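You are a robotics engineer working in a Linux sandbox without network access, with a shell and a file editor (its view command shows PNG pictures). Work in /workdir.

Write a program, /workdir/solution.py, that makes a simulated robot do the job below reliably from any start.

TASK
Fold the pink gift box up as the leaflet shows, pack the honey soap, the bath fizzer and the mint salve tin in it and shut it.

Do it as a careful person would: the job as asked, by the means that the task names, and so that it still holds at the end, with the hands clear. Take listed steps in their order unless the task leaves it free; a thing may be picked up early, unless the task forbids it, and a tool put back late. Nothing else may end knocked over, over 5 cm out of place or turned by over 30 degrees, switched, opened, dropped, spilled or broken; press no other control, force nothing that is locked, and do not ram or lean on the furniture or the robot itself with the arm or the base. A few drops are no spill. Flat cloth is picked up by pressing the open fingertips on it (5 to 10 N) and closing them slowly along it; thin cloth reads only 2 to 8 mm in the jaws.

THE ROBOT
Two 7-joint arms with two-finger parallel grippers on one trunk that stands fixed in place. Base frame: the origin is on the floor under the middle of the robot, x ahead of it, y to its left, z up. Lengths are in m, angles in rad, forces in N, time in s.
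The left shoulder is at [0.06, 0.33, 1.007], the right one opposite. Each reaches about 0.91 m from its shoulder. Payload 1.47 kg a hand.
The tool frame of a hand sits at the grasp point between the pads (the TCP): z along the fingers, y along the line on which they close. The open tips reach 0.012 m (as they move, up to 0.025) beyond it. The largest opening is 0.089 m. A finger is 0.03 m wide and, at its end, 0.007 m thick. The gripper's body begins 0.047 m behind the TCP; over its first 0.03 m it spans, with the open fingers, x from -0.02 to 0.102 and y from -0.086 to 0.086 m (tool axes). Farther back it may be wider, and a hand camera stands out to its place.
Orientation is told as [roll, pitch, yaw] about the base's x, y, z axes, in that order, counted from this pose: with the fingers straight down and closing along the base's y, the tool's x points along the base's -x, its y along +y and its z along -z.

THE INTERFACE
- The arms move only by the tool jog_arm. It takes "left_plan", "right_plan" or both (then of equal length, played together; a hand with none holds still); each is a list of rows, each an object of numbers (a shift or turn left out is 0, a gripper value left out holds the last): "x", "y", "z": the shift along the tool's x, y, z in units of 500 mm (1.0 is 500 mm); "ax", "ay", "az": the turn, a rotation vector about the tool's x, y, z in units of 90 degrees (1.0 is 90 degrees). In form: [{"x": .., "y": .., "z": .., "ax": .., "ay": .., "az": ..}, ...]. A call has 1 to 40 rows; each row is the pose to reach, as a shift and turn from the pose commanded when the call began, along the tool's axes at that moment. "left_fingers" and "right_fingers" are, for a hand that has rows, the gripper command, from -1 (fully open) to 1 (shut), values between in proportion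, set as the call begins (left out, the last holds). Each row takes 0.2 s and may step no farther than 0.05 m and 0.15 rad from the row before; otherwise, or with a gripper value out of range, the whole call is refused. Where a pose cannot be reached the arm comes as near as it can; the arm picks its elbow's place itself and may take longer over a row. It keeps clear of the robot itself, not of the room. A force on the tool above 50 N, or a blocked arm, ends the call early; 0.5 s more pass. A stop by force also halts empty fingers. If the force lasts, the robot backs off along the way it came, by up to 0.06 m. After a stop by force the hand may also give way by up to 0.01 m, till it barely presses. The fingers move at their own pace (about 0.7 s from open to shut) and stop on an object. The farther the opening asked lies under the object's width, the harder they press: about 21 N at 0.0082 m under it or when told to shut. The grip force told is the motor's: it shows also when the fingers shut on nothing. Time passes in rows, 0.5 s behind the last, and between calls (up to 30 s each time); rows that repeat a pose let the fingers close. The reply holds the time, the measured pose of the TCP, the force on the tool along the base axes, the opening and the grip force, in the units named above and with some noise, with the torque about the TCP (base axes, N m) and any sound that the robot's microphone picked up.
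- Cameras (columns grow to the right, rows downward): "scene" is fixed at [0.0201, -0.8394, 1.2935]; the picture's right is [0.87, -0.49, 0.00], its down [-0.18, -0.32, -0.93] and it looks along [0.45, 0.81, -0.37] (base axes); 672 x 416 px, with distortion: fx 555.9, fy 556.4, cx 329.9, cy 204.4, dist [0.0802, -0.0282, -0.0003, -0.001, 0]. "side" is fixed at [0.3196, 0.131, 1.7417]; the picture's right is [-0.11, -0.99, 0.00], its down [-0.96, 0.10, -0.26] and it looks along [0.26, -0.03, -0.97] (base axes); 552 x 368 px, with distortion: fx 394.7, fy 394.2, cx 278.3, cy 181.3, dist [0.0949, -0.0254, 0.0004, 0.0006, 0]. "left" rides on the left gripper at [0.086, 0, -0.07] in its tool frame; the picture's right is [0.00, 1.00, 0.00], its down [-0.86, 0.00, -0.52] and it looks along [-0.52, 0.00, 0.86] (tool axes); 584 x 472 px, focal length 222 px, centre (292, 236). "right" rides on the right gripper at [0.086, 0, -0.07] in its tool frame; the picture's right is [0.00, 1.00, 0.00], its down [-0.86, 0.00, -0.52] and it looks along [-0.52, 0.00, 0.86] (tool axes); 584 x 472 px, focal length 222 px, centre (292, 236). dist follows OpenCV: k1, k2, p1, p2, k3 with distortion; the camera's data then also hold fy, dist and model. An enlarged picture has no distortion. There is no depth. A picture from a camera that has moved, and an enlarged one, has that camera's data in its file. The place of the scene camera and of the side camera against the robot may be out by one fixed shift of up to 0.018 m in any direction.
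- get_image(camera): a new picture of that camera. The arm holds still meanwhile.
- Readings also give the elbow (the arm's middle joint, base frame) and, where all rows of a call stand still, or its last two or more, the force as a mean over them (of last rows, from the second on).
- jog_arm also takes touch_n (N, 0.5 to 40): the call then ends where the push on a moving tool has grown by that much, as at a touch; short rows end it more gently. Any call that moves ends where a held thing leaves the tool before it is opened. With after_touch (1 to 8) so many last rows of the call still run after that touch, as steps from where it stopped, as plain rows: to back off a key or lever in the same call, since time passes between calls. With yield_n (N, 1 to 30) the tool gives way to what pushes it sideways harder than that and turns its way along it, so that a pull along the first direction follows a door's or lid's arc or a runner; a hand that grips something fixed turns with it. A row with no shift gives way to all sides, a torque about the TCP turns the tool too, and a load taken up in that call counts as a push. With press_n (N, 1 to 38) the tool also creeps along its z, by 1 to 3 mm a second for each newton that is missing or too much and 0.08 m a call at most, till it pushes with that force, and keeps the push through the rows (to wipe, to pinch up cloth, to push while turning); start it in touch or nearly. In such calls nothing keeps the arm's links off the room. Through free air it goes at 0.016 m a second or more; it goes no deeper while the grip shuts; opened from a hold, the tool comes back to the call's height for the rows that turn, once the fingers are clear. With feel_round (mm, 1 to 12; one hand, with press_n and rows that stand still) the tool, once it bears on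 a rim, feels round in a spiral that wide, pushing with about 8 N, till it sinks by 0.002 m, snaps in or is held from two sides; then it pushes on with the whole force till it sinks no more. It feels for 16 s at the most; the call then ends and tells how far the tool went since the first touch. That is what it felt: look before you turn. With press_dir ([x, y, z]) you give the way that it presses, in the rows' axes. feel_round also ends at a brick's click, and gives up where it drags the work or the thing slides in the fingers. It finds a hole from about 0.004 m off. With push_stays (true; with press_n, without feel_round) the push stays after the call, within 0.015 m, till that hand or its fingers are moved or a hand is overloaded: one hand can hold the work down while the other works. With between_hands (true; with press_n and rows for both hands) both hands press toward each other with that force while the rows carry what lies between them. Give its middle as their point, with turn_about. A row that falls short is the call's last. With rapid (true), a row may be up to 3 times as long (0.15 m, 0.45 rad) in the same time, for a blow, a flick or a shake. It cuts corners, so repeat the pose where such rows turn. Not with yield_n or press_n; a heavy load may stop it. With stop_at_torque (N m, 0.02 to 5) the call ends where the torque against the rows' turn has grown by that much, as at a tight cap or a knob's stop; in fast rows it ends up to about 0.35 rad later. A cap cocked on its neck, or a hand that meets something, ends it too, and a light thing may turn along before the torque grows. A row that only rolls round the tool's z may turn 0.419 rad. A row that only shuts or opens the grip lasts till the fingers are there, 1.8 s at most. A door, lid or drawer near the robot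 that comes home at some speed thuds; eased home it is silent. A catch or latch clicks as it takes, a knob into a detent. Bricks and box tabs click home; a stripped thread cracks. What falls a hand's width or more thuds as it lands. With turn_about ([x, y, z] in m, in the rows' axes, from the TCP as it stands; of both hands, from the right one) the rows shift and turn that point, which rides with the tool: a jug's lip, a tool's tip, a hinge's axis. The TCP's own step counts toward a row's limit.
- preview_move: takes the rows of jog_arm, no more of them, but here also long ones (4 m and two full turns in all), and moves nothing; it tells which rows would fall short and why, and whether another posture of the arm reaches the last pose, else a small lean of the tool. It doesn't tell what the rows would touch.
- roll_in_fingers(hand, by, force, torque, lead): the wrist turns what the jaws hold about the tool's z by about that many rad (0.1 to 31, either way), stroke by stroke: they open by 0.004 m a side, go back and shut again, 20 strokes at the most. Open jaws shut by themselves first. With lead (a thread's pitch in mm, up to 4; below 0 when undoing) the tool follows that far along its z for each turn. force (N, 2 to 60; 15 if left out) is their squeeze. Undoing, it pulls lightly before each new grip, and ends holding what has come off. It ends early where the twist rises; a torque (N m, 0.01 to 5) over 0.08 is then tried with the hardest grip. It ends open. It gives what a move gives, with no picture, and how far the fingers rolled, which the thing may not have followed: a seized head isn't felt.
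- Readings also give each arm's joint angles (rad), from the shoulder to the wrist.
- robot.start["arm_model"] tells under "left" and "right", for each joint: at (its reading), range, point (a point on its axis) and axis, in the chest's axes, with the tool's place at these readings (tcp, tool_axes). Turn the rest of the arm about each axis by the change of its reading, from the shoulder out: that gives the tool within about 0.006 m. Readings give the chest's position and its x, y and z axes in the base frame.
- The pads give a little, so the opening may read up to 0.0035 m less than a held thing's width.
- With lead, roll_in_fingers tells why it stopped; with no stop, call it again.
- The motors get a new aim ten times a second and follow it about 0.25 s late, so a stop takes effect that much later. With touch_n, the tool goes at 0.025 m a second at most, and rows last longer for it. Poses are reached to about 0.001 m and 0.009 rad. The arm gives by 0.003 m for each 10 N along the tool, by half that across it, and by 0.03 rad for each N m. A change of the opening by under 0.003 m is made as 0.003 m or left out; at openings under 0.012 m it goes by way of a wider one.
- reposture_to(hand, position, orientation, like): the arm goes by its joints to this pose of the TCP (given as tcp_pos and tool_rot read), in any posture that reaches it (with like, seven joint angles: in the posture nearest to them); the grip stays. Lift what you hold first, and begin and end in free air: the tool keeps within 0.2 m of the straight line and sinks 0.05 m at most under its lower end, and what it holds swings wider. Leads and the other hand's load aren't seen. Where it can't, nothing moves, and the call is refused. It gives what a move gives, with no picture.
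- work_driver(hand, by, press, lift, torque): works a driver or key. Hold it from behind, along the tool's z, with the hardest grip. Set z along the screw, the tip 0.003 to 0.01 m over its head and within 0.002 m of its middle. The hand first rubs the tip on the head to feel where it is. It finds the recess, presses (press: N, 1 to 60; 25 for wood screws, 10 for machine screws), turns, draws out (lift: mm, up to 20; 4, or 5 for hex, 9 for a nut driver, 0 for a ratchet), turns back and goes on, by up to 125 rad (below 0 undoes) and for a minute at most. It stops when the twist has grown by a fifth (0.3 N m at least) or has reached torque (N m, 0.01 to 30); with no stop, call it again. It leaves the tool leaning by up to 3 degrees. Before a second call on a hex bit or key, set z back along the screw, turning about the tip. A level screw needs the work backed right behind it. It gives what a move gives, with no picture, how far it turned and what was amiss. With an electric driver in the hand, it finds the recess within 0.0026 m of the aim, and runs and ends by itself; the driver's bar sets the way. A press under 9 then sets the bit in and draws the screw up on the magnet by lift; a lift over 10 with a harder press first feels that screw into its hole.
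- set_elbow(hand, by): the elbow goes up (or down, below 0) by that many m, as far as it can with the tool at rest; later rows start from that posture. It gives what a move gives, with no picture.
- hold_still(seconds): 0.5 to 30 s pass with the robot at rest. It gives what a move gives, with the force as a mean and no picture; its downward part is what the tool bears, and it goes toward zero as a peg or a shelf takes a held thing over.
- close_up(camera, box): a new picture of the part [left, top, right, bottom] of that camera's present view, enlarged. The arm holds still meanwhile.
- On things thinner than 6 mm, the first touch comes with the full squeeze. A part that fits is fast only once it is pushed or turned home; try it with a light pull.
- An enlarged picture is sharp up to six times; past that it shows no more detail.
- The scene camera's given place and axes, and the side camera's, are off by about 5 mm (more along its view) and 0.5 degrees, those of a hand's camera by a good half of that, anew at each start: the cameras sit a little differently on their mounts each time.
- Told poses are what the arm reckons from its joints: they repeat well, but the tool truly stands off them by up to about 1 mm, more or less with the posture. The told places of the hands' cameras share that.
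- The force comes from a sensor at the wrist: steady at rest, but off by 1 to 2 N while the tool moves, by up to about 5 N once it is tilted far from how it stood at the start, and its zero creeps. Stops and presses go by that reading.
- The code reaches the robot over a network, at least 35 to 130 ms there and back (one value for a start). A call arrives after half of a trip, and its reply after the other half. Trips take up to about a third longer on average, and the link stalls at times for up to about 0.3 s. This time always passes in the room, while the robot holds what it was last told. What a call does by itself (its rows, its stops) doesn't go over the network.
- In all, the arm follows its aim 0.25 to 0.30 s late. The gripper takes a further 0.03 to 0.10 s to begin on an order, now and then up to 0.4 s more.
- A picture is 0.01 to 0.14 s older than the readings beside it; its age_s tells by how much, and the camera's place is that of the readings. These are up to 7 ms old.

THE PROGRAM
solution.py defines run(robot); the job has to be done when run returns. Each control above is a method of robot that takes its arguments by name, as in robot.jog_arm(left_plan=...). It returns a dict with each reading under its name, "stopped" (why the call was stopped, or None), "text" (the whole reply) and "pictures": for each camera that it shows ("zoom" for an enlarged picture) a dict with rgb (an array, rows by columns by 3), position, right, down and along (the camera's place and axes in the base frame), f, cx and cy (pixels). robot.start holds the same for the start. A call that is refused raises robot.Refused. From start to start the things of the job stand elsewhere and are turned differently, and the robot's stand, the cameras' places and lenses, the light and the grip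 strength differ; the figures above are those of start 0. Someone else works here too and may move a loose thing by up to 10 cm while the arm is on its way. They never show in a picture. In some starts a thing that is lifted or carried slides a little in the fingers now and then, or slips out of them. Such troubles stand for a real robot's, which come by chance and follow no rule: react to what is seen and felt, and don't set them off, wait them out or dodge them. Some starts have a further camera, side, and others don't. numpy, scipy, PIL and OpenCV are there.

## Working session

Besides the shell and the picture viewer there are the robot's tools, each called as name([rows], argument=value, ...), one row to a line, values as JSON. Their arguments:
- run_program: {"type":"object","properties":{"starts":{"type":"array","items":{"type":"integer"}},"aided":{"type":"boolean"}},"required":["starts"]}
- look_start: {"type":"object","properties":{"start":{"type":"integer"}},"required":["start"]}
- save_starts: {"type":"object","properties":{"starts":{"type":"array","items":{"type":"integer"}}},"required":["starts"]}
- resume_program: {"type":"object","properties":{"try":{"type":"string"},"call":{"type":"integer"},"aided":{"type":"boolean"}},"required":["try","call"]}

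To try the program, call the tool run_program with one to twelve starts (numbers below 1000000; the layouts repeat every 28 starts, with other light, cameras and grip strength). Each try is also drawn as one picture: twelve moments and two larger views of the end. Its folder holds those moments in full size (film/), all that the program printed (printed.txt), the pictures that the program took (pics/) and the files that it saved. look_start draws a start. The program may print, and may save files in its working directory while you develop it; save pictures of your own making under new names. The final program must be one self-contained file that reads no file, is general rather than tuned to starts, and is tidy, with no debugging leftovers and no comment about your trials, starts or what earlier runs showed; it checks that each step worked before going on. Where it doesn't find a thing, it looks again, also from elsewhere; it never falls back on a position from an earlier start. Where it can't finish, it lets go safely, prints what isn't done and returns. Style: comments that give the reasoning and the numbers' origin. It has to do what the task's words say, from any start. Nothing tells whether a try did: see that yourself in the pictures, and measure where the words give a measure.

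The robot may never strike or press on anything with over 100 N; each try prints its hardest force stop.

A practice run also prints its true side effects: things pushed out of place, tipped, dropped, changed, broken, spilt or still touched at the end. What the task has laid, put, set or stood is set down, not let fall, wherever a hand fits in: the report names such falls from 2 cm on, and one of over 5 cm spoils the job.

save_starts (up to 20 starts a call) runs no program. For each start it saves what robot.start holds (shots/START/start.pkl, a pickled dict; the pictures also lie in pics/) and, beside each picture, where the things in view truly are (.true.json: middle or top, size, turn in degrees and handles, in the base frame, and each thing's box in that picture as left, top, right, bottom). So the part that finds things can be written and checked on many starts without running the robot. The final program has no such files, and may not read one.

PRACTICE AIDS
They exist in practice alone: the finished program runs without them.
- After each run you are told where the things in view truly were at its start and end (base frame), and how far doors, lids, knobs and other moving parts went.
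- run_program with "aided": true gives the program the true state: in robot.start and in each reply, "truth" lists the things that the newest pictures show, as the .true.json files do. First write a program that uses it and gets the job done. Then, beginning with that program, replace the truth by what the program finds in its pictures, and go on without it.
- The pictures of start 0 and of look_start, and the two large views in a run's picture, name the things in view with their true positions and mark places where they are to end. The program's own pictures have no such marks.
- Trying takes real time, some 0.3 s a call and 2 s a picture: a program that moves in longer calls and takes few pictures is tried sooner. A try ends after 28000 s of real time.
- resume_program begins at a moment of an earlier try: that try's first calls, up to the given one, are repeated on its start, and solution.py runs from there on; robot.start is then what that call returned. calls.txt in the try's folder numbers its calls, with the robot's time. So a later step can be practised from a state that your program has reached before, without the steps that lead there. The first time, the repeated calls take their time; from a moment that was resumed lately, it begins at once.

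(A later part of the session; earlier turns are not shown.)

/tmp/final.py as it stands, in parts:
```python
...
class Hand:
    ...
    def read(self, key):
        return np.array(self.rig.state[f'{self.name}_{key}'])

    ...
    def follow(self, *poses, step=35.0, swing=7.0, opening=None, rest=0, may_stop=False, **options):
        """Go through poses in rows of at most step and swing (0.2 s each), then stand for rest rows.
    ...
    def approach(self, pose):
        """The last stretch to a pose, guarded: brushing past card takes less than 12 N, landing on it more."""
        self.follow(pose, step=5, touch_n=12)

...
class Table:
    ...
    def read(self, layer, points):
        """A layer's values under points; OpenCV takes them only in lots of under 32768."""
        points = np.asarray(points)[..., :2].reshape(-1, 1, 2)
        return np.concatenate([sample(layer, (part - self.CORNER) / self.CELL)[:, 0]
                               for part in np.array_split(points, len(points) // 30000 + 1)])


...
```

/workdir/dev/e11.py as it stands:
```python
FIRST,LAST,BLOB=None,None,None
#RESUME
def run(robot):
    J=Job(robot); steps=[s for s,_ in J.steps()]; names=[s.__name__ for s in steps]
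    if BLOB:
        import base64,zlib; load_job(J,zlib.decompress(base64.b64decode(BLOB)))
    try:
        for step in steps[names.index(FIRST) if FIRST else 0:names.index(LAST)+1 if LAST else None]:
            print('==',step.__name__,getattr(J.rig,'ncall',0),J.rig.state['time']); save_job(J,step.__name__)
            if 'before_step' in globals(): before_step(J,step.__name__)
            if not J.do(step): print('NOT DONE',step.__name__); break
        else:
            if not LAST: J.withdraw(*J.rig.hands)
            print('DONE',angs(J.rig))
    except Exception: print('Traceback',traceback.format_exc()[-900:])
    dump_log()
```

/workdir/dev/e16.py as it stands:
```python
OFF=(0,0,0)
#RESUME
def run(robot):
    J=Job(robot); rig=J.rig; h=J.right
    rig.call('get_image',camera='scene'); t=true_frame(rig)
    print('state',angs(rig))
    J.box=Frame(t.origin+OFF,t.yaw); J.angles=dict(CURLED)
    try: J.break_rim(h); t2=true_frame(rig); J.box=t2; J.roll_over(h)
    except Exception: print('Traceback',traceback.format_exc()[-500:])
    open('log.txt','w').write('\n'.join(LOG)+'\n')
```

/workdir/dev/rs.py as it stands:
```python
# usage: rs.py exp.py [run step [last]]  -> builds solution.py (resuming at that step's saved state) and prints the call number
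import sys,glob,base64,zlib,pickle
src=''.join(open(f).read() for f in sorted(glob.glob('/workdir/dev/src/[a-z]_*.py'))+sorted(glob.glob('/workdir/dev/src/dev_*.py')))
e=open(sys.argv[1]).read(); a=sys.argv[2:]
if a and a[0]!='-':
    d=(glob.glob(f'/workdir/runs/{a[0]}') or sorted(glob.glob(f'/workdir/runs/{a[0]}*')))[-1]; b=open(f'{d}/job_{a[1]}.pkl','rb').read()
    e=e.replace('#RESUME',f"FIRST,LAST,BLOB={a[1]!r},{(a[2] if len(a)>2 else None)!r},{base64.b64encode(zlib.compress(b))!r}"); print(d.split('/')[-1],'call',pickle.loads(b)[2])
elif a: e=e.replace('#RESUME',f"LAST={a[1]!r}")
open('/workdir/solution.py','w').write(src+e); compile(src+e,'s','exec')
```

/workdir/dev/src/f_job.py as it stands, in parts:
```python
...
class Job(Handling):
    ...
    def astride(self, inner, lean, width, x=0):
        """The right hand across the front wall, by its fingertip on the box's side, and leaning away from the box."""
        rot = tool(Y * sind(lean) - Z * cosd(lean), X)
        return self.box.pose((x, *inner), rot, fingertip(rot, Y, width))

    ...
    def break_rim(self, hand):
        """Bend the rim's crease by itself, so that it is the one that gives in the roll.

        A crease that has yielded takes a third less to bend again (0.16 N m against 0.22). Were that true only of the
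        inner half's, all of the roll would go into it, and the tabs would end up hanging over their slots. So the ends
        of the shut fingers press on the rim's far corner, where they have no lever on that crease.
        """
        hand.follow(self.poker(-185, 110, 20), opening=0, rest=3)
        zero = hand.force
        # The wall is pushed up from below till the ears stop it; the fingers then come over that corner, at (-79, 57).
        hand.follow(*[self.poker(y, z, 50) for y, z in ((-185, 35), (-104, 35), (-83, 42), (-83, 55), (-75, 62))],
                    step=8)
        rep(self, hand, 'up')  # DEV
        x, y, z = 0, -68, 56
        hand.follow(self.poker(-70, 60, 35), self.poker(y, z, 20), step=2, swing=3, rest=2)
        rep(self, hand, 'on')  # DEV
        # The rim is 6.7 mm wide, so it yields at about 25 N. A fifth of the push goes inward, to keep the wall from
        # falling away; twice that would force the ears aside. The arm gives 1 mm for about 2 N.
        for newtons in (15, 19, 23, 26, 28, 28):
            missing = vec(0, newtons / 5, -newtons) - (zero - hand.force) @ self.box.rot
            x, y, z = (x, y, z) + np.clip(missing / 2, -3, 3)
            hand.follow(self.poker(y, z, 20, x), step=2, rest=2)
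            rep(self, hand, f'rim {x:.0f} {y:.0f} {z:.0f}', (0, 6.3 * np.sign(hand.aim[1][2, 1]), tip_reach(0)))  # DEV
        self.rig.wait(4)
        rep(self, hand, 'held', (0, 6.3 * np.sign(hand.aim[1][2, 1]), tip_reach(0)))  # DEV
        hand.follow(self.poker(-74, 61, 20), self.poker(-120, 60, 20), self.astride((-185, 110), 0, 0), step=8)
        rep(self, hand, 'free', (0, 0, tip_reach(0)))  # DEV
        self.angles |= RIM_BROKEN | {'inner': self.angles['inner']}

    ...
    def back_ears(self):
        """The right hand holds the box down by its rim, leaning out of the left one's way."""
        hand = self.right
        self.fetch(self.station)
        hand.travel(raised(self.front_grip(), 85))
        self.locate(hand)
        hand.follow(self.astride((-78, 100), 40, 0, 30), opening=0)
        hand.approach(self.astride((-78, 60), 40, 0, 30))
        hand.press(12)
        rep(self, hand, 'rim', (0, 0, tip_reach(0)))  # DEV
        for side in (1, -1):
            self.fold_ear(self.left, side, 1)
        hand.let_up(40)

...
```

```bash
cd /workdir && cat $(ls -d runs/0* | tail -1)/log.txt | grep -v ALARM
```

```text
state RS=88 LS=87 RFE=87 LFE=87 RBE=-12 LBE=-10 FW=52 WT=32 IW=74 box=514,108,741,-1,0
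3 up r -0,-97,73 F0,-1,1 w0.0 RFE=90 LFE=90 FW=90 
4 on r 1,-85,79 F-1,-6,6 w0.0 WT=42 
5 rim -1 -70 53 r 1,-71,59 F-2,-4,9 w0.0  
6 rim -2 -71 50 r 1,-71,58 F-2,-4,13 w0.0 WT=44 
7 rim -3 -71 47 r 1,-70,58 F-1,-4,15 w0.0 LFE=91 WT=46 
8 rim -4 -71 44 r 1,-70,58 F-0,-4,19 w0.0 WT=51 
9 rim -4 -71 41 r 1,-69,57 F-1,-5,22 w0.0 WT=59 
10 rim -5 -71 38 r 1,-69,57 F-2,-5,25 w0.0 LFE=92 WT=68 
11 held r 1,-68,56 F-1,-3,24 w0.0 RS=89 LS=88 WT=77 
12 free r 0,-185,110 F0,0,0 w0.0 RS=88 LS=87 RFE=87 LFE=87 FW=52 WT=42 
15 rolled r 0,-91,74 F0,1,1 w37.2  
16 rolled r -0,-77,66 F1,-1,2 w31.2 RFE=88 FW=74 box=514,108,741,-2,0 
17 rolled r 0,-72,62 F1,-2,2 w27.4 RFE=89 LFE=89 FW=87 
18 rolled r -0,-69,56 F0,-2,2 w27.4 FW=88 
19 rolled r 0,-66,53 F0,-2,3 w30.4 FW=87 
20 rolled r -0,-66,49 F-0,-3,2 w35.7 RFE=88 LFE=88 FW=78 WT=30 IW=91 
22 rolled r -1,-58,49 F-0,-2,-2 w35.0 LS=88 RFE=89 LFE=89 FW=86 WT=39 IW=75 
23 rolled r -1,-38,45 F-0,-2,-1 w47.1 FW=89 
24 rolled r 0,-39,33 F0,-1,2 w44.8 WT=44 IW=78 
26 rolled r 0,-47,21 F1,-2,3 w36.1 WT=50 IW=90 
27 rolled r 1,-52,17 F-0,-2,4 w30.8 LFE=91 WT=53 IW=95 
28 rolled r 1,-58,13 F1,-3,4 w24.7 WT=56 IW=102 
32 squeezed r 1,-74,11 F3,-1,2 w9.1 FW=90 WT=60 IW=119 
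33 clicks 0 r 1,-74,11 F-9,-11,29 w9.1  
39 clicks 0 r -0,-74,52 F-7,-3,18 w0.0 RS=90 LS=90 RFE=91 LFE=92 FW=53 WT=42 IW=80 
```

```bash
cd /workdir && sed -i 's/for newtons in (15, 19, 23, 26, 28, 28):/for newtons in (15, 19, 23, 27, 30, 30, 30, 30, 30):/' dev/src/f_job.py && python3 dev/rs.py dev/e16.py
```

```text
(no output)
```

resume_program(try="061_start1125", call=280, aided=true)

```text
start 1125: the program ran to its end; ended at 644 s after 44 calls; force stops 0; side effects: gift box is still touched; picture: runs/074_start1125/film.png
truly, at the start (base frame, m): pink gift box middle [0.58, 0.18, 0.741], turned -21.0 degrees; honey soap middle [0.601, -0.079, 0.75], turned 67.0 degrees; pink gift box inside top [0.581, 0.181, 0.743], turned -21.0 degrees; bath fizzer middle [0.53, -0.171, 0.75], turned -113.0 degrees; mint salve tin middle [0.699, -0.148, 0.749], turned 121.0 degrees; pink gift box left front ear middle [0.438, 0.118, 0.741], turned to -0.0 degrees (shut 90.0, open 0.0); pink gift box left side middle [0.476, 0.219, 0.741], turned to 0.0 degrees (shut 90.0, open 0.0); pink gift box front wall middle [0.543, 0.08, 0.741], turned to -0.0 degrees (shut 90.0, open 0.0); pink gift box wall top middle [0.533, 0.054, 0.741], turned to -0.0 degrees (shut 90.0, open 0.0); pink gift box inner wall middle [0.523, 0.028, 0.741], turned to 0.0 degrees (shut 90.0, open 0.0); pink gift box left back ear middle [0.513, 0.318, 0.741], turned to 0.0 degrees (shut 90.0, open 0.0); pink gift box back wall middle [0.617, 0.279, 0.741], turned to -0.0 degrees (shut 90.0, open 0.0); pink gift box right front ear middle [0.646, 0.04, 0.741], turned to -0.0 degrees (shut 90.0, open 0.0); pink gift box right side middle [0.684, 0.141, 0.741], turned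 to 0.0 degrees (shut 90.0, open 0.0); pink gift box left lid wing middle [0.559, 0.412, 0.741], turned to 0.0 degrees (shut 90.0, open 0.0); pink gift box right back ear middle [0.721, 0.24, 0.741], turned to 0.0 degrees (shut 90.0, open 0.0)
truly, at the end (base frame, m): pink gift box middle [0.515, 0.108, 0.741], turned -2.0 degrees; honey soap middle [0.625, -0.237, 0.75], turned 45.0 degrees; pink gift box inside top [0.515, 0.11, 0.743], turned -2.0 degrees; bath fizzer middle [0.53, -0.171, 0.75], turned -113.0 degrees; mint salve tin middle [0.699, -0.148, 0.749], turned 121.0 degrees; pink gift box back wall middle [0.518, 0.215, 0.742], turned to 0.0 degrees (shut 90.0, open 0.0); pink gift box inner wall middle [0.512, 0.022, 0.79], turned to 72.8 degrees (shut 90.0, open 0.0); pink gift box wall top middle [0.511, -0.003, 0.784], turned to 47.2 degrees (shut 90.0, open 0.0); pink gift box left side middle [0.427, 0.111, 0.766], turned to 88.5 degrees (shut 90.0, open 0.0); pink gift box right side middle [0.602, 0.106, 0.766], turned to 88.6 degrees (shut 90.0, open 0.0); pink gift box front wall middle [0.512, 0.012, 0.761], turned to 52.0 degrees (shut 90.0, open 0.0); pink gift box left back ear middle [0.426, 0.216, 0.766], turned to -9.9 degrees (shut 90.0, open 0.0); pink gift box right back ear middle [0.61, 0.211, 0.766], turned to -11.6 degrees (shut 90.0, open 0.0); pink gift box right front ear middle [0.57, 0.027, 0.767], turned to 87.6 degrees (shut 90.0, open 0.0); pink gift box left front ear middle [0.454, 0.031, 0.767], turned to 88.6 degrees (shut 90.0, open 0.0); pink gift box lid middle [0.52, 0.316, 0.742], turned to -0.0 degrees (shut 90.0, open 0.0)
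truly, parts that move: pink gift box left front ear turns from 90 (shut) to 0 (open) degrees: -0 at the start, -0 to 92.6 on the way, 88.6 at the end; pink gift box left side turns from 90 (shut) to 0 (open) degrees: 0 at the start, 0 to 90.1 on the way, 88.5 at the end; pink gift box front wall turns from 90 (shut) to 0 (open) degrees: -0 at the start, -0 to 90.6 on the way, 52 at the end; pink gift box wall top turns from 90 (shut) to 0 (open) degrees: -0 at the start, -0 to 87.6 on the way, 47.2 at the end; pink gift box inner wall turns from 90 (shut) to 0 (open) degrees: 0 at the start, 0 to 113.1 on the way, 72.8 at the end; pink gift box left back ear turns from 90 (shut) to 0 (open) degrees: 0 at the start, -9.9 to 0 on the way, -9.9 at the end; pink gift box back wall turns from 90 (shut) to 0 (open) degrees: -0 at the start, -0 to -0 on the way, 0 at the end; pink gift box right front ear turns from 90 (shut) to 0 (open) degrees: -0 at the start, -0 to 91.8 on the way, 87.6 at the end
```

```bash
cd /workdir && cat $(ls -d runs/0* | tail -1)/log.txt | grep -v ALARM
```

```text
state RS=88 LS=87 RFE=87 LFE=87 RBE=-12 LBE=-10 FW=52 WT=32 IW=74 box=514,108,741,-1,0
3 up r -0,-97,73 F-0,-1,1 w0.0 RFE=90 LFE=90 FW=90 
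4 on r 1,-85,79 F-2,-5,6 w0.0 WT=40 
5 rim -1 -70 53 r 1,-70,59 F-1,-4,8 w0.0  
6 rim -3 -70 50 r 1,-70,58 F0,-3,11 w0.0 WT=42 
7 rim -3 -70 47 r 1,-70,58 F-1,-4,15 w0.0 WT=46 
8 rim -3 -69 44 r 1,-69,57 F-3,-5,19 w0.0 LFE=91 WT=52 
9 rim -5 -69 41 r 1,-69,57 F-1,-5,21 w0.0 WT=55 
10 rim -6 -69 38 r 1,-68,56 F-2,-6,26 w0.0 WT=61 
11 rim -7 -70 36 r 1,-68,56 F-0,-5,27 w0.0 WT=66 
12 rim -8 -70 34 r 1,-68,55 F0,-5,28 w0.0 LS=88 WT=69 
13 rim -8 -69 33 r 1,-67,55 F0,-5,29 w0.0 RS=89 LS=89 WT=87 
14 held r 1,-67,55 F0,-4,28 w0.0 IW=73 
15 free r 0,-185,110 F0,1,0 w0.0 RS=88 LS=87 RFE=87 LFE=87 FW=52 WT=47 IW=69 
18 rolled r -0,-92,74 F1,1,1 w37.2  box=514,108,741,-2,0 
19 rolled r -0,-77,66 F1,-0,1 w31.2 RFE=88 LFE=88 FW=76 
20 rolled r 1,-72,62 F0,-1,2 w27.4 RFE=89 LFE=89 FW=86 
21 rolled r 0,-69,57 F1,-1,3 w27.4 FW=88 
22 rolled r 0,-67,52 F1,-2,3 w30.4 FW=86 
23 rolled r 0,-68,48 F-1,-4,5 w28.1 WT=52 IW=79 
25 rolled r -1,-59,48 F0,-2,-2 w33.8 FW=84 WT=49 IW=73 
26 rolled r -1,-39,45 F-0,-2,-1 w47.5 FW=87 WT=47 IW=70 
27 rolled r -0,-38,33 F0,-2,2 w45.2 FW=89 WT=49 IW=72 
29 rolled r -0,-46,20 F-0,-1,2 w37.2 LFE=90 WT=56 IW=83 
31 rolled r 0,-53,15 F1,-0,2 w30.8 WT=60 IW=90 
32 rolled r -0,-59,12 F1,-1,3 w23.9 RFE=90 WT=63 IW=97 
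36 squeezed r -0,-74,11 F-1,-2,2 w9.1 LS=88 FW=90 WT=67 IW=113 
37 clicks 0 r -0,-74,11 F-12,-11,31 w9.1  
43 clicks 0 r 1,-75,52 F-6,-3,18 w0.0 RS=90 LS=90 RFE=92 LFE=93 FW=54 WT=47 IW=75 box=515,108,741,-2,0 
```

```bash
cd /workdir && python3 dev/rs.py dev/e11.py 062_start1120 front_wall back_ears
```

```text
062_start1120 call 209
```

resume_program(try="062_start1120", call=209, aided=true)

```text
start 1120: the program ran to its end; ended at 665 s after 114 calls; force stops 0; side effects: none; picture: runs/075_start1120/film.png
truly, at the start (base frame, m): pink gift box middle [0.675, 0.37, 0.741], turned 177.0 degrees; honey soap middle [0.608, -0.168, 0.75], turned -153.0 degrees; pink gift box inside top [0.675, 0.368, 0.743], turned 177.0 degrees; bath fizzer middle [0.828, 0.033, 0.75], turned 133.0 degrees; mint salve tin middle [0.492, 0.053, 0.749], turned -79.0 degrees; pink gift box right back ear middle [0.559, 0.27, 0.741], turned to 0.0 degrees (shut 90.0, open 0.0); pink gift box right lid wing middle [0.564, 0.165, 0.741], turned to 0.0 degrees (shut 90.0, open 0.0); pink gift box right side middle [0.564, 0.375, 0.741], turned to 0.0 degrees (shut 90.0, open 0.0); pink gift box lid flap middle [0.66, 0.066, 0.741], turned to 0.0 degrees (shut 90.0, open 0.0); pink gift box back wall middle [0.67, 0.264, 0.741], turned to -0.0 degrees (shut 90.0, open 0.0); pink gift box lid middle [0.665, 0.163, 0.741], turned to 0.0 degrees (shut 90.0, open 0.0); pink gift box right front ear middle [0.569, 0.483, 0.741], turned to -0.0 degrees (shut 90.0, open 0.0); pink gift box front wall middle [0.68, 0.476, 0.741], turned to -0.0 degrees (shut 90.0, open 0.0); pink gift box left lid wing middle [0.765, 0.154, 0.741], turned to 0.0 degrees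 (shut 90.0, open 0.0)
truly, at the end (base frame, m): pink gift box middle [0.518, 0.111, 0.742], turned 2.0 degrees; honey soap middle [0.716, -0.222, 0.75], turned -135.0 degrees; pink gift box inside top [0.518, 0.113, 0.743], turned 2.0 degrees; bath fizzer middle [0.828, 0.033, 0.75], turned 133.0 degrees; mint salve tin middle [0.509, -0.278, 0.75], turned -64.0 degrees; pink gift box wall top middle [0.521, 0.033, 0.791], turned to 86.8 degrees (shut 90.0, open 0.0); pink gift box front wall middle [0.521, 0.029, 0.766], turned to 89.4 degrees (shut 90.0, open 0.0); pink gift box inner wall middle [0.521, 0.036, 0.767], turned to 92.4 degrees (shut 90.0, open 0.0); pink gift box right front ear middle [0.579, 0.035, 0.766], turned to 89.6 degrees (shut 90.0, open 0.0); pink gift box left front ear middle [0.463, 0.03, 0.767], turned to 89.6 degrees (shut 90.0, open 0.0); pink gift box left back ear middle [0.455, 0.188, 0.767], turned to 86.8 degrees (shut 90.0, open 0.0); pink gift box left side middle [0.431, 0.107, 0.766], turned to 89.0 degrees (shut 90.0, open 0.0); pink gift box right side middle [0.605, 0.115, 0.766], turned to 89.1 degrees (shut 90.0, open 0.0); pink gift box back wall middle [0.513, 0.217, 0.742], turned to -0.2 degrees (shut 90.0, open 0.0); pink gift box right back ear middle [0.574, 0.194, 0.767], turned to 85.8 degrees (shut 90.0, open 0.0); pink gift box lid middle [0.509, 0.318, 0.741], turned to 0.2 degrees (shut 90.0, open 0.0)
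truly, parts that move: pink gift box right back ear turns from 90 (shut) to 0 (open) degrees: 0 at the start, -24.7 to 144.3 on the way, 85.8 at the end; pink gift box right lid wing turns from 90 (shut) to 0 (open) degrees: 0 at the start, 0 to 0.3 on the way, 0.3 at the end; pink gift box right side turns from 90 (shut) to 0 (open) degrees: 0 at the start, 0 to 146.5 on the way, 89.1 at the end; pink gift box lid flap turns from 90 (shut) to 0 (open) degrees: 0 at the start, 0 to 0 on the way, 0 at the end; pink gift box back wall turns from 90 (shut) to 0 (open) degrees: -0 at the start, -0.3 to 0.3 on the way, -0.2 at the end; pink gift box lid turns from 90 (shut) to 0 (open) degrees: 0 at the start, 0 to 0.2 on the way, 0.2 at the end; pink gift box right front ear turns from 90 (shut) to 0 (open) degrees: -0 at the start, -24.3 to 145.9 on the way, 89.6 at the end; pink gift box front wall turns from 90 (shut) to 0 (open) degrees: -0 at the start, -0 to 90.6 on the way, 89.4 at the end
DONE
```

```bash
cd /workdir && cat $(ls -d runs/0* | tail -1)/log.txt | grep -v ALARM | cut -c1-130
```

```text
== front_wall 209 428.3
216 hold l 1,46,20 F-2,-1,33 w89.6 RS=88 LS=87 RFE=87 LFE=87 RBE=-11 LBE=-11 box=518,101,741,0,0 
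218 see1 r 130 0.94 err -0.1,-3.1,-0.2 
226 in r 1,-180,0 F-3,-12,4 w42.4  
238 lifted r 2,-155,43 F-2,-9,8 w41.9 WT=28 IW=28 box=519,104,741,0,0 
241 set r 1,-173,28 F0,-1,3 w40.0 WT=5 IW=7 box=520,104,741,0,0 
243 arc r 1,-61,100 F1,-2,2 w40.3 FW=47 WT=57 IW=29 
245 free r 2,-173,135 F-0,1,0 w40.0 FW=21 WT=28 IW=13 
246 see2 r 145 0.91 err 0.0,-3.1,-0.1 FW~24(21)
248 up r 1,-98,72 F-0,-2,1 w0.0 RFE=89 LFE=89 FW=87 WT=31 IW=14 
249 on r 1,-83,79 F-2,-4,6 w0.0 RFE=90 LFE=90 FW=91 WT=44 
250 rim -1 -69 53 r 1,-69,58 F-1,-3,9 w0.0 WT=47 
251 rim -2 -68 50 r 1,-68,57 F-0,-3,11 w0.0 WT=51 
252 rim -2 -68 47 r 1,-68,56 F-4,-5,16 w0.0 WT=56 
253 rim -4 -68 44 r 1,-67,56 F-2,-5,20 w0.0 WT=60 
254 rim -5 -67 41 r 1,-67,56 F-2,-6,23 w0.0 WT=63 
255 rim -6 -67 38 r 1,-67,56 F-2,-6,26 w0.0 WT=68 
256 rim -7 -68 36 r 1,-67,55 F-1,-6,27 w0.0 LS=88 WT=71 
257 rim -7 -68 35 r 1,-66,55 F-2,-7,30 w0.0 RS=88 WT=76 
258 rim -8 -68 34 r 1,-66,55 F-0,-5,28 w0.0 WT=78 
259 held r 1,-66,55 F1,-3,27 w0.0 WT=82 
260 free r 1,-185,109 F0,0,-0 w0.0 RS=88 LS=87 RFE=87 LFE=87 FW=52 WT=46 
261 see3 r 126 0.92 err 0.5,-3.2,-0.2 WT~51(46) IW~11(15)
264 rolled r 1,-92,73 F0,-0,0 w37.1 FW=57 WT=49 box=521,104,741,0,0 
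265 rolled r 1,-77,66 F0,-1,2 w31.2 FW=70 WT=57 IW=16 
266 rolled r 1,-71,61 F1,-2,3 w26.9 RFE=89 LFE=89 FW=83 WT=51 
267 rolled r 1,-68,57 F1,-1,4 w27.2 FW=86 WT=60 
268 rolled r 1,-65,54 F0,-0,5 w30.7 RFE=90 LFE=90 FW=88 WT=69 IW=18 
269 rolled r 1,-64,51 F1,-0,7 w30.7 WT=78 IW=19 
271 rolled r 1,-57,51 F-0,-2,4 w34.4 RFE=93 LFE=93 FW=91 WT=76 
272 rolled r 1,-37,46 F0,1,2 w47.7 WT=77 IW=22 
273 rolled r 1,-38,32 F1,0,3 w44.8 RS=90 LS=90 WT=92 IW=26 
274 rolled r 1,-44,21 F0,2,4 w37.1 RFE=90 LFE=90 WT=98 IW=37 
276 rolled r 1,-51,16 F2,3,2 w31.7 IW=50 
277 rolled r 0,-56,13 F0,4,4 w25.3 IW=59 box=521,103,741,0,0 
282 squeezed r 0,-72,14 F-0,7,6 w9.6 WT=70 IW=110 box=521,102,741,0,0 
283 clicks 2 r 0,-72,13 F-10,-0,29 w9.6 FW=90 WT=81 IW=100 
289 clicks 2 r -0,-77,52 F-7,-4,18 w0.0 FW=91 WT=87 IW=92 
== back_ears 293 591.0
295 see4 r 139 0.99 err 0.0,-3.5,-0.0 WT~90(87)
298 rim r 29,-78,24 F-0,0,0 w0.0 FW=89 box=515,112,742,0,0 
301 see5 l 149 0.93 err 0.7,-1.9,-0.4 WT~90(87)
304 pinch l 94,113,47 F0,0,0 w3.2 RBE=-10 box=516,112,743,0,1 
306 twisted l 68,50,47 F1,4,-0 w3.2 RBE=144 box=518,108,742,2,0 
309 free l 53,79,123 F0,1,-0 w24.0 RBE=86 box=518,111,742,2,0 
310 see6 l 231 0.93 err 0.4,-0.7,-0.5 WT~90(87)
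313 see7 l 168 0.83 err -0.7,-1.3,-0.3 WT~90(87)
316 pinch l -94,114,46 F0,0,0 w2.9 LBE=-10 box=517,111,743,2,1 
318 twisted l -68,48,47 F0,1,0 w2.9 LBE=146 box=516,110,742,2,0 
321 free l -54,80,123 F-0,-0,0 w24.0 LBE=87 box=518,111,742,2,0 
322 see8 l 134 0.84 err -0.6,-1.7,-0.5 WT~90(87)
DONE 
```

```bash
cd /workdir && for d in runs/05[0-9]*; do [ -f $d/log.txt ] && grep -B1 ' rim r ' $d/log.txt | tr '\n' '|' | sed 's/see[0-9]* r [0-9]* [0-9.]* //; s/WT~[0-9()]*//; s/IW~[0-9()]*//' | cut -c1-130 | grep . ; done
```

```text
250 err -0.5,-1.5,-0.3 |252 rim r 31,-77,49 F-3,-2,11 w0.0  box=513,105,741,-1,0 |
238 err 0.6,-1.0,0.1  |240 rim r 30,-78,28 F0,-1,-0 w0.0  box=515,115,742,0,0 |
253 err -1.3,1.8,0.1 |255 rim r 31,-77,55 F-3,-1,12 w0.0  box=515,109,741,-1,0 |
275 err 2.0,0.4,-0.4 |278 rim r 31,-76,53 F-2,-2,12 w0.0  box=513,107,741,0,0 |
266 err -0.1,-1.4,0.3 |269 rim r 30,-78,23 F1,0,-1 w0.0 FW=89 box=515,117,742,0,0 |
274 err -1.4,-0.9,-0.1 |277 rim r 31,-76,54 F-4,-0,12 w0.0  box=510,106,741,-1,0 |
290 err -1.7,-0.2,0.3 |293 rim r 30,-78,33 F-0,1,0 w0.0  box=513,117,742,-1,0 |
277 err 1.4,-1.0,0.0 |280 rim r 30,-78,40 F1,-0,0 w0.0 FW=89 box=514,115,742,0,0 |
253 err -0.6,-2.2,0.1 |256 rim r 30,-77,28 F-0,0,1 w0.0 FW=89 box=513,113,741,0,0 |
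253 err 0.9,-1.8,0.2 |256 rim r 31,-77,27 F0,0,-0 w0.0 FW=89 box=519,115,742,0,0 |
287 err -1.3,-0.5,0.1 |290 rim r 30,-78,29 F-1,0,-0 w0.0  box=513,114,742,0,0 |
277 err -1.9,-1.0,-0.0  |280 rim r 32,-78,49 F-3,-3,12 w0.0  box=514,109,741,-1,0 |
274 err -0.5,0.3,-0.1 |277 rim r 30,-76,54 F-3,-2,12 w0.0  box=512,107,741,-1,0 |
263 err -0.8,1.0,-0.2 |266 rim r 31,-76,55 F-3,-1,12 w0.0  box=518,108,741,0,0 |
277 err -1.0,-0.7,0.3 |280 rim r 31,-76,52 F-3,-1,12 w0.0 FW=89 box=512,107,742,-1,0 |
240 err -0.7,2.1,0.2  |243 rim r 30,-77,54 F-4,-1,11 w0.0  box=514,108,741,0,0 |
265 err 0.8,-1.3,0.4 |268 rim r 31,-78,36 F-0,-1,4 w0.0 FW=89 box=514,116,742,0,0 |
301 err 0.7,-2.0,0.1 |304 rim r 31,-78,37 F-0,1,1 w0.0 FW=89 box=518,113,742,1,0 |
262 err 0.8,-1.7,0.0 |265 rim r 29,-78,20 F-1,-1,-0 w0.0  box=518,115,741,0,0 |
265 err -0.1,-1.1,-0.0 |268 rim r 31,-77,49 F-3,-3,12 w0.0  box=511,111,741,-1,0 |
289 err -0.8,0.9,0.1 |292 rim r 31,-76,54 F-4,-1,12 w0.0  box=513,106,741,0,0 |
284 err 1.4,0.9,-0.1 |287 rim r 31,-77,54 F-3,-2,12 w0.0  box=518,107,741,0,0 |
273 err 0.9,-0.0,0.2 |276 rim r 31,-78,50 F-4,-1,12 w0.0  box=516,111,741,0,0 |
270 err -0.8,-1.3,0.1 |273 rim r 31,-76,54 F-3,-1,11 w0.0 FW=89 box=514,108,741,-1,0 |
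286 err -0.3,0.1,-0.2 |289 rim r 31,-76,53 F-5,-1,12 w0.0  box=512,109,741,-1,0 |
290 err 1.4,-1.6,0.3 |293 rim r 30,-78,29 F1,-1,0 w0.0 FW=89 box=516,116,742,0,0 |
481 err -0.5,-1.8,0.3 |484 rim r 30,-78,43 F0,0,1 w0.0  box=516,108,742,0,0 |
397 err 0.1,-2.5,-0.2  |400 rim r 30,-77,28 F-1,1,-0 w0.0  box=512,111,742,0,0 |--|448 see32 r 93 0.70 err -0.9,-1.5,0.0 LBE~-12(1
```

```bash
cd /workdir && python3 - <<'E'
p='dev/src/f_job.py'; s=open(p).read()
s=s.replace('''        """The right hand holds the box down by its rim, leaning out of the left one's way."""''','''        """The right hand holds the box down by its rim, leaning out of the left one's way.

        The tips then bear by their lower edge, 4.8 mm farther out than their middle; that edge is set mid-rim.
        """''')
s=s.replace("hand.follow(self.astride((-78, 100), 40, 0, 30), opening=0)","hand.follow(self.astride((-74, 100), 40, 0, 30), opening=0)")
s=s.replace("hand.approach(self.astride((-78, 60), 40, 0, 30))","hand.approach(self.astride((-74, 62), 40, 0, 30))")
open(p,'w').write(s)
E
python3 dev/final.py; cp -r dev/src dev/bak/src_076; cp solution.py dev/bak/solution_076.py; grep -n "def poker" -A40 solution.py; awk 'length>120' solution.py | head; wc -l solution.py
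```

```text
WORD 386 for earlier in poses[-2::-1]:
WORD 387 posture = self.chain.solve(earlier, posture, relax=5)[0]
undefined set()
unused {'run', '_'}
attrs never read set()
self attrs never set set()
1967 lines
1641:    def poker(self, y, z, lean, x=0):
1642-        """The shut right hand, leaning away from the box's front, by the upper edge of its tips (6.3 mm thick each)."""
1643-        rot = tool(Y * sind(lean) - Z * cosd(lean), X)
1644-        return self.box.pose((x, y, z), rot, (0, 6.3 * np.sign(rot[2, 1]), tip_reach(0)))
1645-
1646-    def break_rim(self, hand):
1647-        """Bend the rim's crease by itself, so that it is the one that gives in the roll.
1648-
1649-        A crease that has yielded takes a third less to bend again (0.16 N m against 0.22). Were that true only of the
1650-        inner half's, all of the roll would go into it, and the tabs would end up hanging over their slots. So the ends
1651-        of the shut fingers press on the rim's far corner, where they have no lever on that crease.
1652-        """
1653-        hand.follow(self.poker(-185, 110, 20), opening=0, rest=3)
1654-        zero = hand.force
1655-        # The wall is pushed up from below till the ears stop it; the fingers then come over that corner, at (-79, 57).
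1656-        hand.follow(*[self.poker(y, z, 50) for y, z in ((-185, 35), (-104, 35), (-83, 42), (-83, 55), (-75, 62))],
1657-                    step=8)
1658-        x, y, z = 0, -68, 56
1659-        hand.follow(self.poker(-70, 60, 35), self.poker(y, z, 20), step=2, swing=3, rest=2)
1660-        # The rim is 6.7 mm wide, so it yields at about 25 N. A fifth of the push goes inward, to keep the wall from
1661-        # falling away; twice that would force the ears aside. The arm gives 1 mm for about 2 N.
1662-        for newtons in (15, 19, 23, 27, 30, 30, 30, 30, 30):
1663-            missing = vec(0, newtons / 5, -newtons) - (zero - hand.force) @ self.box.rot
1664-            x, y, z = (x, y, z) + np.clip(missing / 2, -3, 3)
1665-            hand.follow(self.poker(y, z, 20, x), step=2, rest=2)
1666-        self.rig.wait(4)
1667-        hand.follow(self.poker(-74, 61, 20), self.poker(-120, 60, 20), self.astride((-185, 110), 0, 0), step=8)
1668-        self.angles |= RIM_BROKEN | {'inner': self.angles['inner']}
1669-
1670-    def roll_over(self, hand):
1671-        """One fingertip rolls the inner half over the ears, while the other holds the outer half upright."""
1672-        def spread(*steps):
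1673-            """Each step gives the places of both tips, from which the hand's lean and opening follow."""
1674-            for inner, outer in steps:
1675-                span = vec(*inner) - outer
1676-                width, lean = np.linalg.norm(span), np.degrees(np.arctan2(span[1], span[0]))
1677-                hand.follow(self.astride(inner, lean, width), step=3, swing=4, opening=width)
1678-
1679-        hand.follow(self.astride((-175, 110), 45, 50), opening=50)
1680-        hand.follow(*[self.astride(p, 45, 50) for p in ((-175, 60), (-146, 62), (-114, 80))], step=8)
1681-        self.angles |= HALF_ROLLED
1966 solution.py
```

run_program(starts=[1133,1134,1135,1136,1137,1138,1139,1140,1141,1142,1143,1144])

```text
start 1133: the program ran to its end; ended at 1045 s after 504 calls; force stops 0; side effects: none; picture: runs/076_start1133/film.png
truly, at the start (base frame, m): pink gift box middle [0.635, 0.327, 0.741], turned 19.0 degrees; honey soap middle [0.566, 0.001, 0.75], turned 93.0 degrees; pink gift box inside top [0.635, 0.328, 0.743], turned 19.0 degrees; bath fizzer middle [0.765, -0.069, 0.75], turned -72.0 degrees; mint salve tin middle [0.644, -0.172, 0.749], turned -78.0 degrees; pink gift box left back ear middle [0.495, 0.39, 0.741], turned to 0.0 degrees (shut 90.0, open 0.0); pink gift box left side middle [0.53, 0.29, 0.741], turned to 0.0 degrees (shut 90.0, open 0.0); pink gift box left lid wing middle [0.47, 0.492, 0.741], turned to 0.0 degrees (shut 90.0, open 0.0); pink gift box back wall middle [0.6, 0.427, 0.741], turned to -0.0 degrees (shut 90.0, open 0.0); pink gift box lid middle [0.566, 0.522, 0.741], turned to 0.0 degrees (shut 90.0, open 0.0); pink gift box left front ear middle [0.566, 0.189, 0.741], turned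 to -0.0 degrees (shut 90.0, open 0.0); pink gift box lid flap middle [0.534, 0.613, 0.741], turned to 0.0 degrees (shut 90.0, open 0.0); pink gift box front wall middle [0.67, 0.227, 0.741], turned to -0.0 degrees (shut 90.0, open 0.0); pink gift box right back ear middle [0.705, 0.463, 0.741], turned to 0.0 degrees (shut 90.0, open 0.0); pink gift box right lid wing middle [0.66, 0.559, 0.741], turned to 0.0 degrees (shut 90.0, open 0.0); pink gift box wall top middle [0.68, 0.2, 0.741], turned to -0.0 degrees (shut 90.0, open 0.0)
truly, at the end (base frame, m): pink gift box middle [0.515, 0.101, 0.741], turned 0.0 degrees; honey soap middle [0.479, 0.099, 0.753], turned 90.0 degrees; pink gift box inside top [0.515, 0.103, 0.743], turned 0.0 degrees; bath fizzer middle [0.551, 0.074, 0.753], turned -11.0 degrees; mint salve tin middle [0.55, 0.132, 0.753], turned -18.0 degrees; pink gift box left back ear middle [0.456, 0.179, 0.766], turned to 89.5 degrees (shut 90.0, open 0.0); pink gift box back wall middle [0.515, 0.183, 0.766], turned to 88.3 degrees (shut 90.0, open 0.0); pink gift box right back ear middle [0.574, 0.18, 0.766], turned to 89.5 degrees (shut 90.0, open 0.0); pink gift box lid middle [0.515, 0.108, 0.791], turned to 91.5 degrees (shut 90.0, open 0.0); pink gift box left lid wing middle [0.433, 0.104, 0.772], turned to 88.4 degrees (shut 90.0, open 0.0); pink gift box left side middle [0.429, 0.101, 0.766], turned to 89.2 degrees (shut 90.0, open 0.0); pink gift box right lid wing middle [0.598, 0.105, 0.772], turned to 87.7 degrees (shut 90.0, open 0.0); pink gift box wall top middle [0.516, 0.023, 0.791], turned to 88.7 degrees (shut 90.0, open 0.0); pink gift box right side middle [0.602, 0.102, 0.766], turned to 89.2 degrees (shut 90.0, open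 0.0); pink gift box left front ear middle [0.458, 0.022, 0.766], turned to 89.6 degrees (shut 90.0, open 0.0); pink gift box front wall middle [0.516, 0.019, 0.766], turned to 89.4 degrees (shut 90.0, open 0.0)
truly, parts that move: pink gift box left back ear turns from 90 (shut) to 0 (open) degrees: 0 at the start, -24.1 to 146.6 on the way, 89.5 at the end; pink gift box left side turns from 90 (shut) to 0 (open) degrees: 0 at the start, 0 to 146.3 on the way, 89.2 at the end; pink gift box left lid wing turns from 90 (shut) to 0 (open) degrees: 0 at the start, 0 to 148.4 on the way, 88.4 at the end; pink gift box back wall turns from 90 (shut) to 0 (open) degrees: -0 at the start, -1.8 to 90.5 on the way, 88.3 at the end; pink gift box lid turns from 90 (shut) to 0 (open) degrees: 0 at the start, -2.3 to 91.5 on the way, 91.5 at the end; pink gift box left front ear turns from 90 (shut) to 0 (open) degrees: -0 at the start, -23.7 to 146.8 on the way, 89.6 at the end; pink gift box lid flap turns from 90 (shut) to 0 (open) degrees: 0 at the start, -2.5 to 121.7 on the way, 88.2 at the end; pink gift box front wall turns from 90 (shut) to 0 (open) degrees: -0 at the start, -0 to 90.6 on the way, 89.4 at the end
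The box is folded, packed and shut.

start 1134: the program ran to its end; ended at 1079 s after 511 calls; force stops 0; side effects: none; picture: runs/076_start1134/film.png
truly, at the start (base frame, m): pink gift box middle [0.643, 0.063, 0.741], turned 34.0 degrees; honey soap middle [0.585, -0.335, 0.75], turned 94.0 degrees; pink gift box inside top [0.642, 0.065, 0.743], turned 34.0 degrees; bath fizzer middle [0.517, -0.131, 0.75], turned 59.0 degrees; mint salve tin middle [0.616, -0.194, 0.749], turned 143.0 degrees; pink gift box left back ear middle [0.492, 0.09, 0.741], turned to 0.0 degrees (shut 90.0, open 0.0); pink gift box left lid wing middle [0.442, 0.183, 0.741], turned to 0.0 degrees (shut 90.0, open 0.0); pink gift box back wall middle [0.584, 0.152, 0.741], turned to -0.0 degrees (shut 90.0, open 0.0); pink gift box lid middle [0.528, 0.236, 0.741], turned to 0.0 degrees (shut 90.0, open 0.0); pink gift box left side middle [0.55, 0.002, 0.741], turned to 0.0 degrees (shut 90.0, open 0.0); pink gift box lid flap middle [0.475, 0.317, 0.741], turned to 0.0 degrees (shut 90.0, open 0.0); pink gift box right lid wing middle [0.611, 0.295, 0.741], turned to 0.0 degrees (shut 90.0, open 0.0); pink gift box right back ear middle [0.677, 0.213, 0.741], turned to 0.0 degrees (shut 90.0, open 0.0); pink gift box left front ear middle [0.61, -0.087, 0.741], turned to -0.0 degrees (shut 90.0, open 0.0); pink gift box right side middle [0.735, 0.125, 0.741], turned to 0.0 degrees (shut 90.0, open 0.0); pink gift box front wall middle [0.702, -0.025, 0.741], turned to -0.0 degrees (shut 90.0, open 0.0)
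truly, at the end (base frame, m): pink gift box middle [0.516, 0.1, 0.741], turned 0.0 degrees; honey soap middle [0.48, 0.097, 0.753], turned 90.0 degrees; pink gift box inside top [0.516, 0.101, 0.743], turned 0.0 degrees; bath fizzer middle [0.551, 0.073, 0.753], turned 134.0 degrees; mint salve tin middle [0.552, 0.131, 0.753], turned -156.0 degrees; pink gift box left back ear middle [0.456, 0.178, 0.766], turned to 89.4 degrees (shut 90.0, open 0.0); pink gift box back wall middle [0.515, 0.182, 0.766], turned to 87.8 degrees (shut 90.0, open 0.0); pink gift box right back ear middle [0.575, 0.178, 0.766], turned to 89.4 degrees (shut 90.0, open 0.0); pink gift box lid middle [0.516, 0.106, 0.791], turned to 91.9 degrees (shut 90.0, open 0.0); pink gift box left lid wing middle [0.433, 0.103, 0.772], turned to 87.7 degrees (shut 90.0, open 0.0); pink gift box left side middle [0.429, 0.099, 0.766], turned to 89.2 degrees (shut 90.0, open 0.0); pink gift box right lid wing middle [0.598, 0.103, 0.772], turned to 87.7 degrees (shut 90.0, open 0.0); pink gift box wall top middle [0.516, 0.021, 0.791], turned to 88.5 degrees (shut 90.0, open 0.0); pink gift box right side middle [0.603, 0.1, 0.766], turned to 89.2 degrees (shut 90.0, open 0.0); pink gift box left front ear middle [0.458, 0.021, 0.766], turned to 89.6 degrees (shut 90.0, open 0.0); pink gift box front wall middle [0.516, 0.018, 0.766], turned to 89.4 degrees (shut 90.0, open 0.0)
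truly, parts that move: pink gift box left back ear turns from 90 (shut) to 0 (open) degrees: 0 at the start, -23.5 to 146.1 on the way, 89.4 at the end; pink gift box left lid wing turns from 90 (shut) to 0 (open) degrees: 0 at the start, 0 to 147.4 on the way, 87.7 at the end; pink gift box back wall turns from 90 (shut) to 0 (open) degrees: -0 at the start, -1.9 to 90.5 on the way, 87.8 at the end; pink gift box lid turns from 90 (shut) to 0 (open) degrees: 0 at the start, -2.7 to 91.9 on the way, 91.9 at the end; pink gift box left side turns from 90 (shut) to 0 (open) degrees: 0 at the start, 0 to 146.1 on the way, 89.2 at the end; pink gift box lid flap turns from 90 (shut) to 0 (open) degrees: 0 at the start, -2.4 to 121.6 on the way, 87.8 at the end; pink gift box right lid wing turns from 90 (shut) to 0 (open) degrees: 0 at the start, 0 to 147.2 on the way, 87.7 at the end; pink gift box right back ear turns from 90 (shut) to 0 (open) degrees: 0 at the start, -25.1 to 145.8 on the way, 89.4 at the end
The box is folded, packed and shut.

start 1135: the program ran to its end; ended at 1060 s after 519 calls; force stops 0; side effects: none; picture: runs/076_start1135/film.png
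truly, at the start (base frame, m): pink gift box middle [0.566, 0.034, 0.741], turned -15.0 degrees; honey soap middle [0.509, -0.253, 0.75], turned -142.0 degrees; pink gift box inside top [0.567, 0.035, 0.743], turned -15.0 degrees; bath fizzer middle [0.744, -0.252, 0.75], turned 139.0 degrees; mint salve tin middle [0.813, -0.101, 0.749], turned -97.0 degrees; pink gift box left side middle [0.459, 0.062, 0.741], turned to -0.0 degrees (shut 90.0, open 0.0); pink gift box left back ear middle [0.486, 0.164, 0.741], turned to 0.0 degrees (shut 90.0, open 0.0); pink gift box left front ear middle [0.431, -0.042, 0.741], turned to -0.0 degrees (shut 90.0, open 0.0); pink gift box back wall middle [0.593, 0.136, 0.741], turned to -0.0 degrees (shut 90.0, open 0.0); pink gift box front wall middle [0.539, -0.069, 0.741], turned to -0.0 degrees (shut 90.0, open 0.0); pink gift box left lid wing middle [0.523, 0.263, 0.741], turned to 0.0 degrees (shut 90.0, open 0.0); pink gift box wall top middle [0.532, -0.096, 0.741], turned to -0.0 degrees (shut 90.0, open 0.0); pink gift box lid middle [0.619, 0.234, 0.741], turned to 0.0 degrees (shut 90.0, open 0.0); pink gift box inner wall middle [0.525, -0.123, 0.741], turned to 0.0 degrees (shut 90.0, open 0.0); pink gift box right side middle [0.674, 0.005, 0.741], turned to 0.0 degrees (shut 90.0, open 0.0); pink gift box right back ear middle [0.701, 0.107, 0.741], turned to 0.0 degrees (shut 90.0, open 0.0)
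truly, at the end (base frame, m): pink gift box middle [0.514, 0.102, 0.741], turned 0.0 degrees; honey soap middle [0.48, 0.099, 0.753], turned -90.0 degrees; pink gift box inside top [0.514, 0.104, 0.743], turned 0.0 degrees; bath fizzer middle [0.551, 0.073, 0.753], turned -161.0 degrees; mint salve tin middle [0.551, 0.13, 0.753], turned -22.0 degrees; pink gift box left back ear middle [0.454, 0.18, 0.766], turned to 89.5 degrees (shut 90.0, open 0.0); pink gift box back wall middle [0.514, 0.185, 0.766], turned to 87.5 degrees (shut 90.0, open 0.0); pink gift box right back ear middle [0.573, 0.181, 0.766], turned to 89.5 degrees (shut 90.0, open 0.0); pink gift box lid middle [0.514, 0.109, 0.791], turned to 92.3 degrees (shut 90.0, open 0.0); pink gift box left lid wing middle [0.431, 0.106, 0.772], turned to 88.1 degrees (shut 90.0, open 0.0); pink gift box left side middle [0.427, 0.102, 0.766], turned to 89.2 degrees (shut 90.0, open 0.0); pink gift box right lid wing middle [0.597, 0.106, 0.772], turned to 87.7 degrees (shut 90.0, open 0.0); pink gift box right side middle [0.601, 0.102, 0.766], turned to 89.2 degrees (shut 90.0, open 0.0); pink gift box wall top middle [0.514, 0.024, 0.791], turned to 88.4 degrees (shut 90.0, open 0.0); pink gift box left front ear middle [0.457, 0.024, 0.766], turned to 89.6 degrees (shut 90.0, open 0.0); pink gift box front wall middle [0.514, 0.02, 0.766], turned to 89.4 degrees (shut 90.0, open 0.0)
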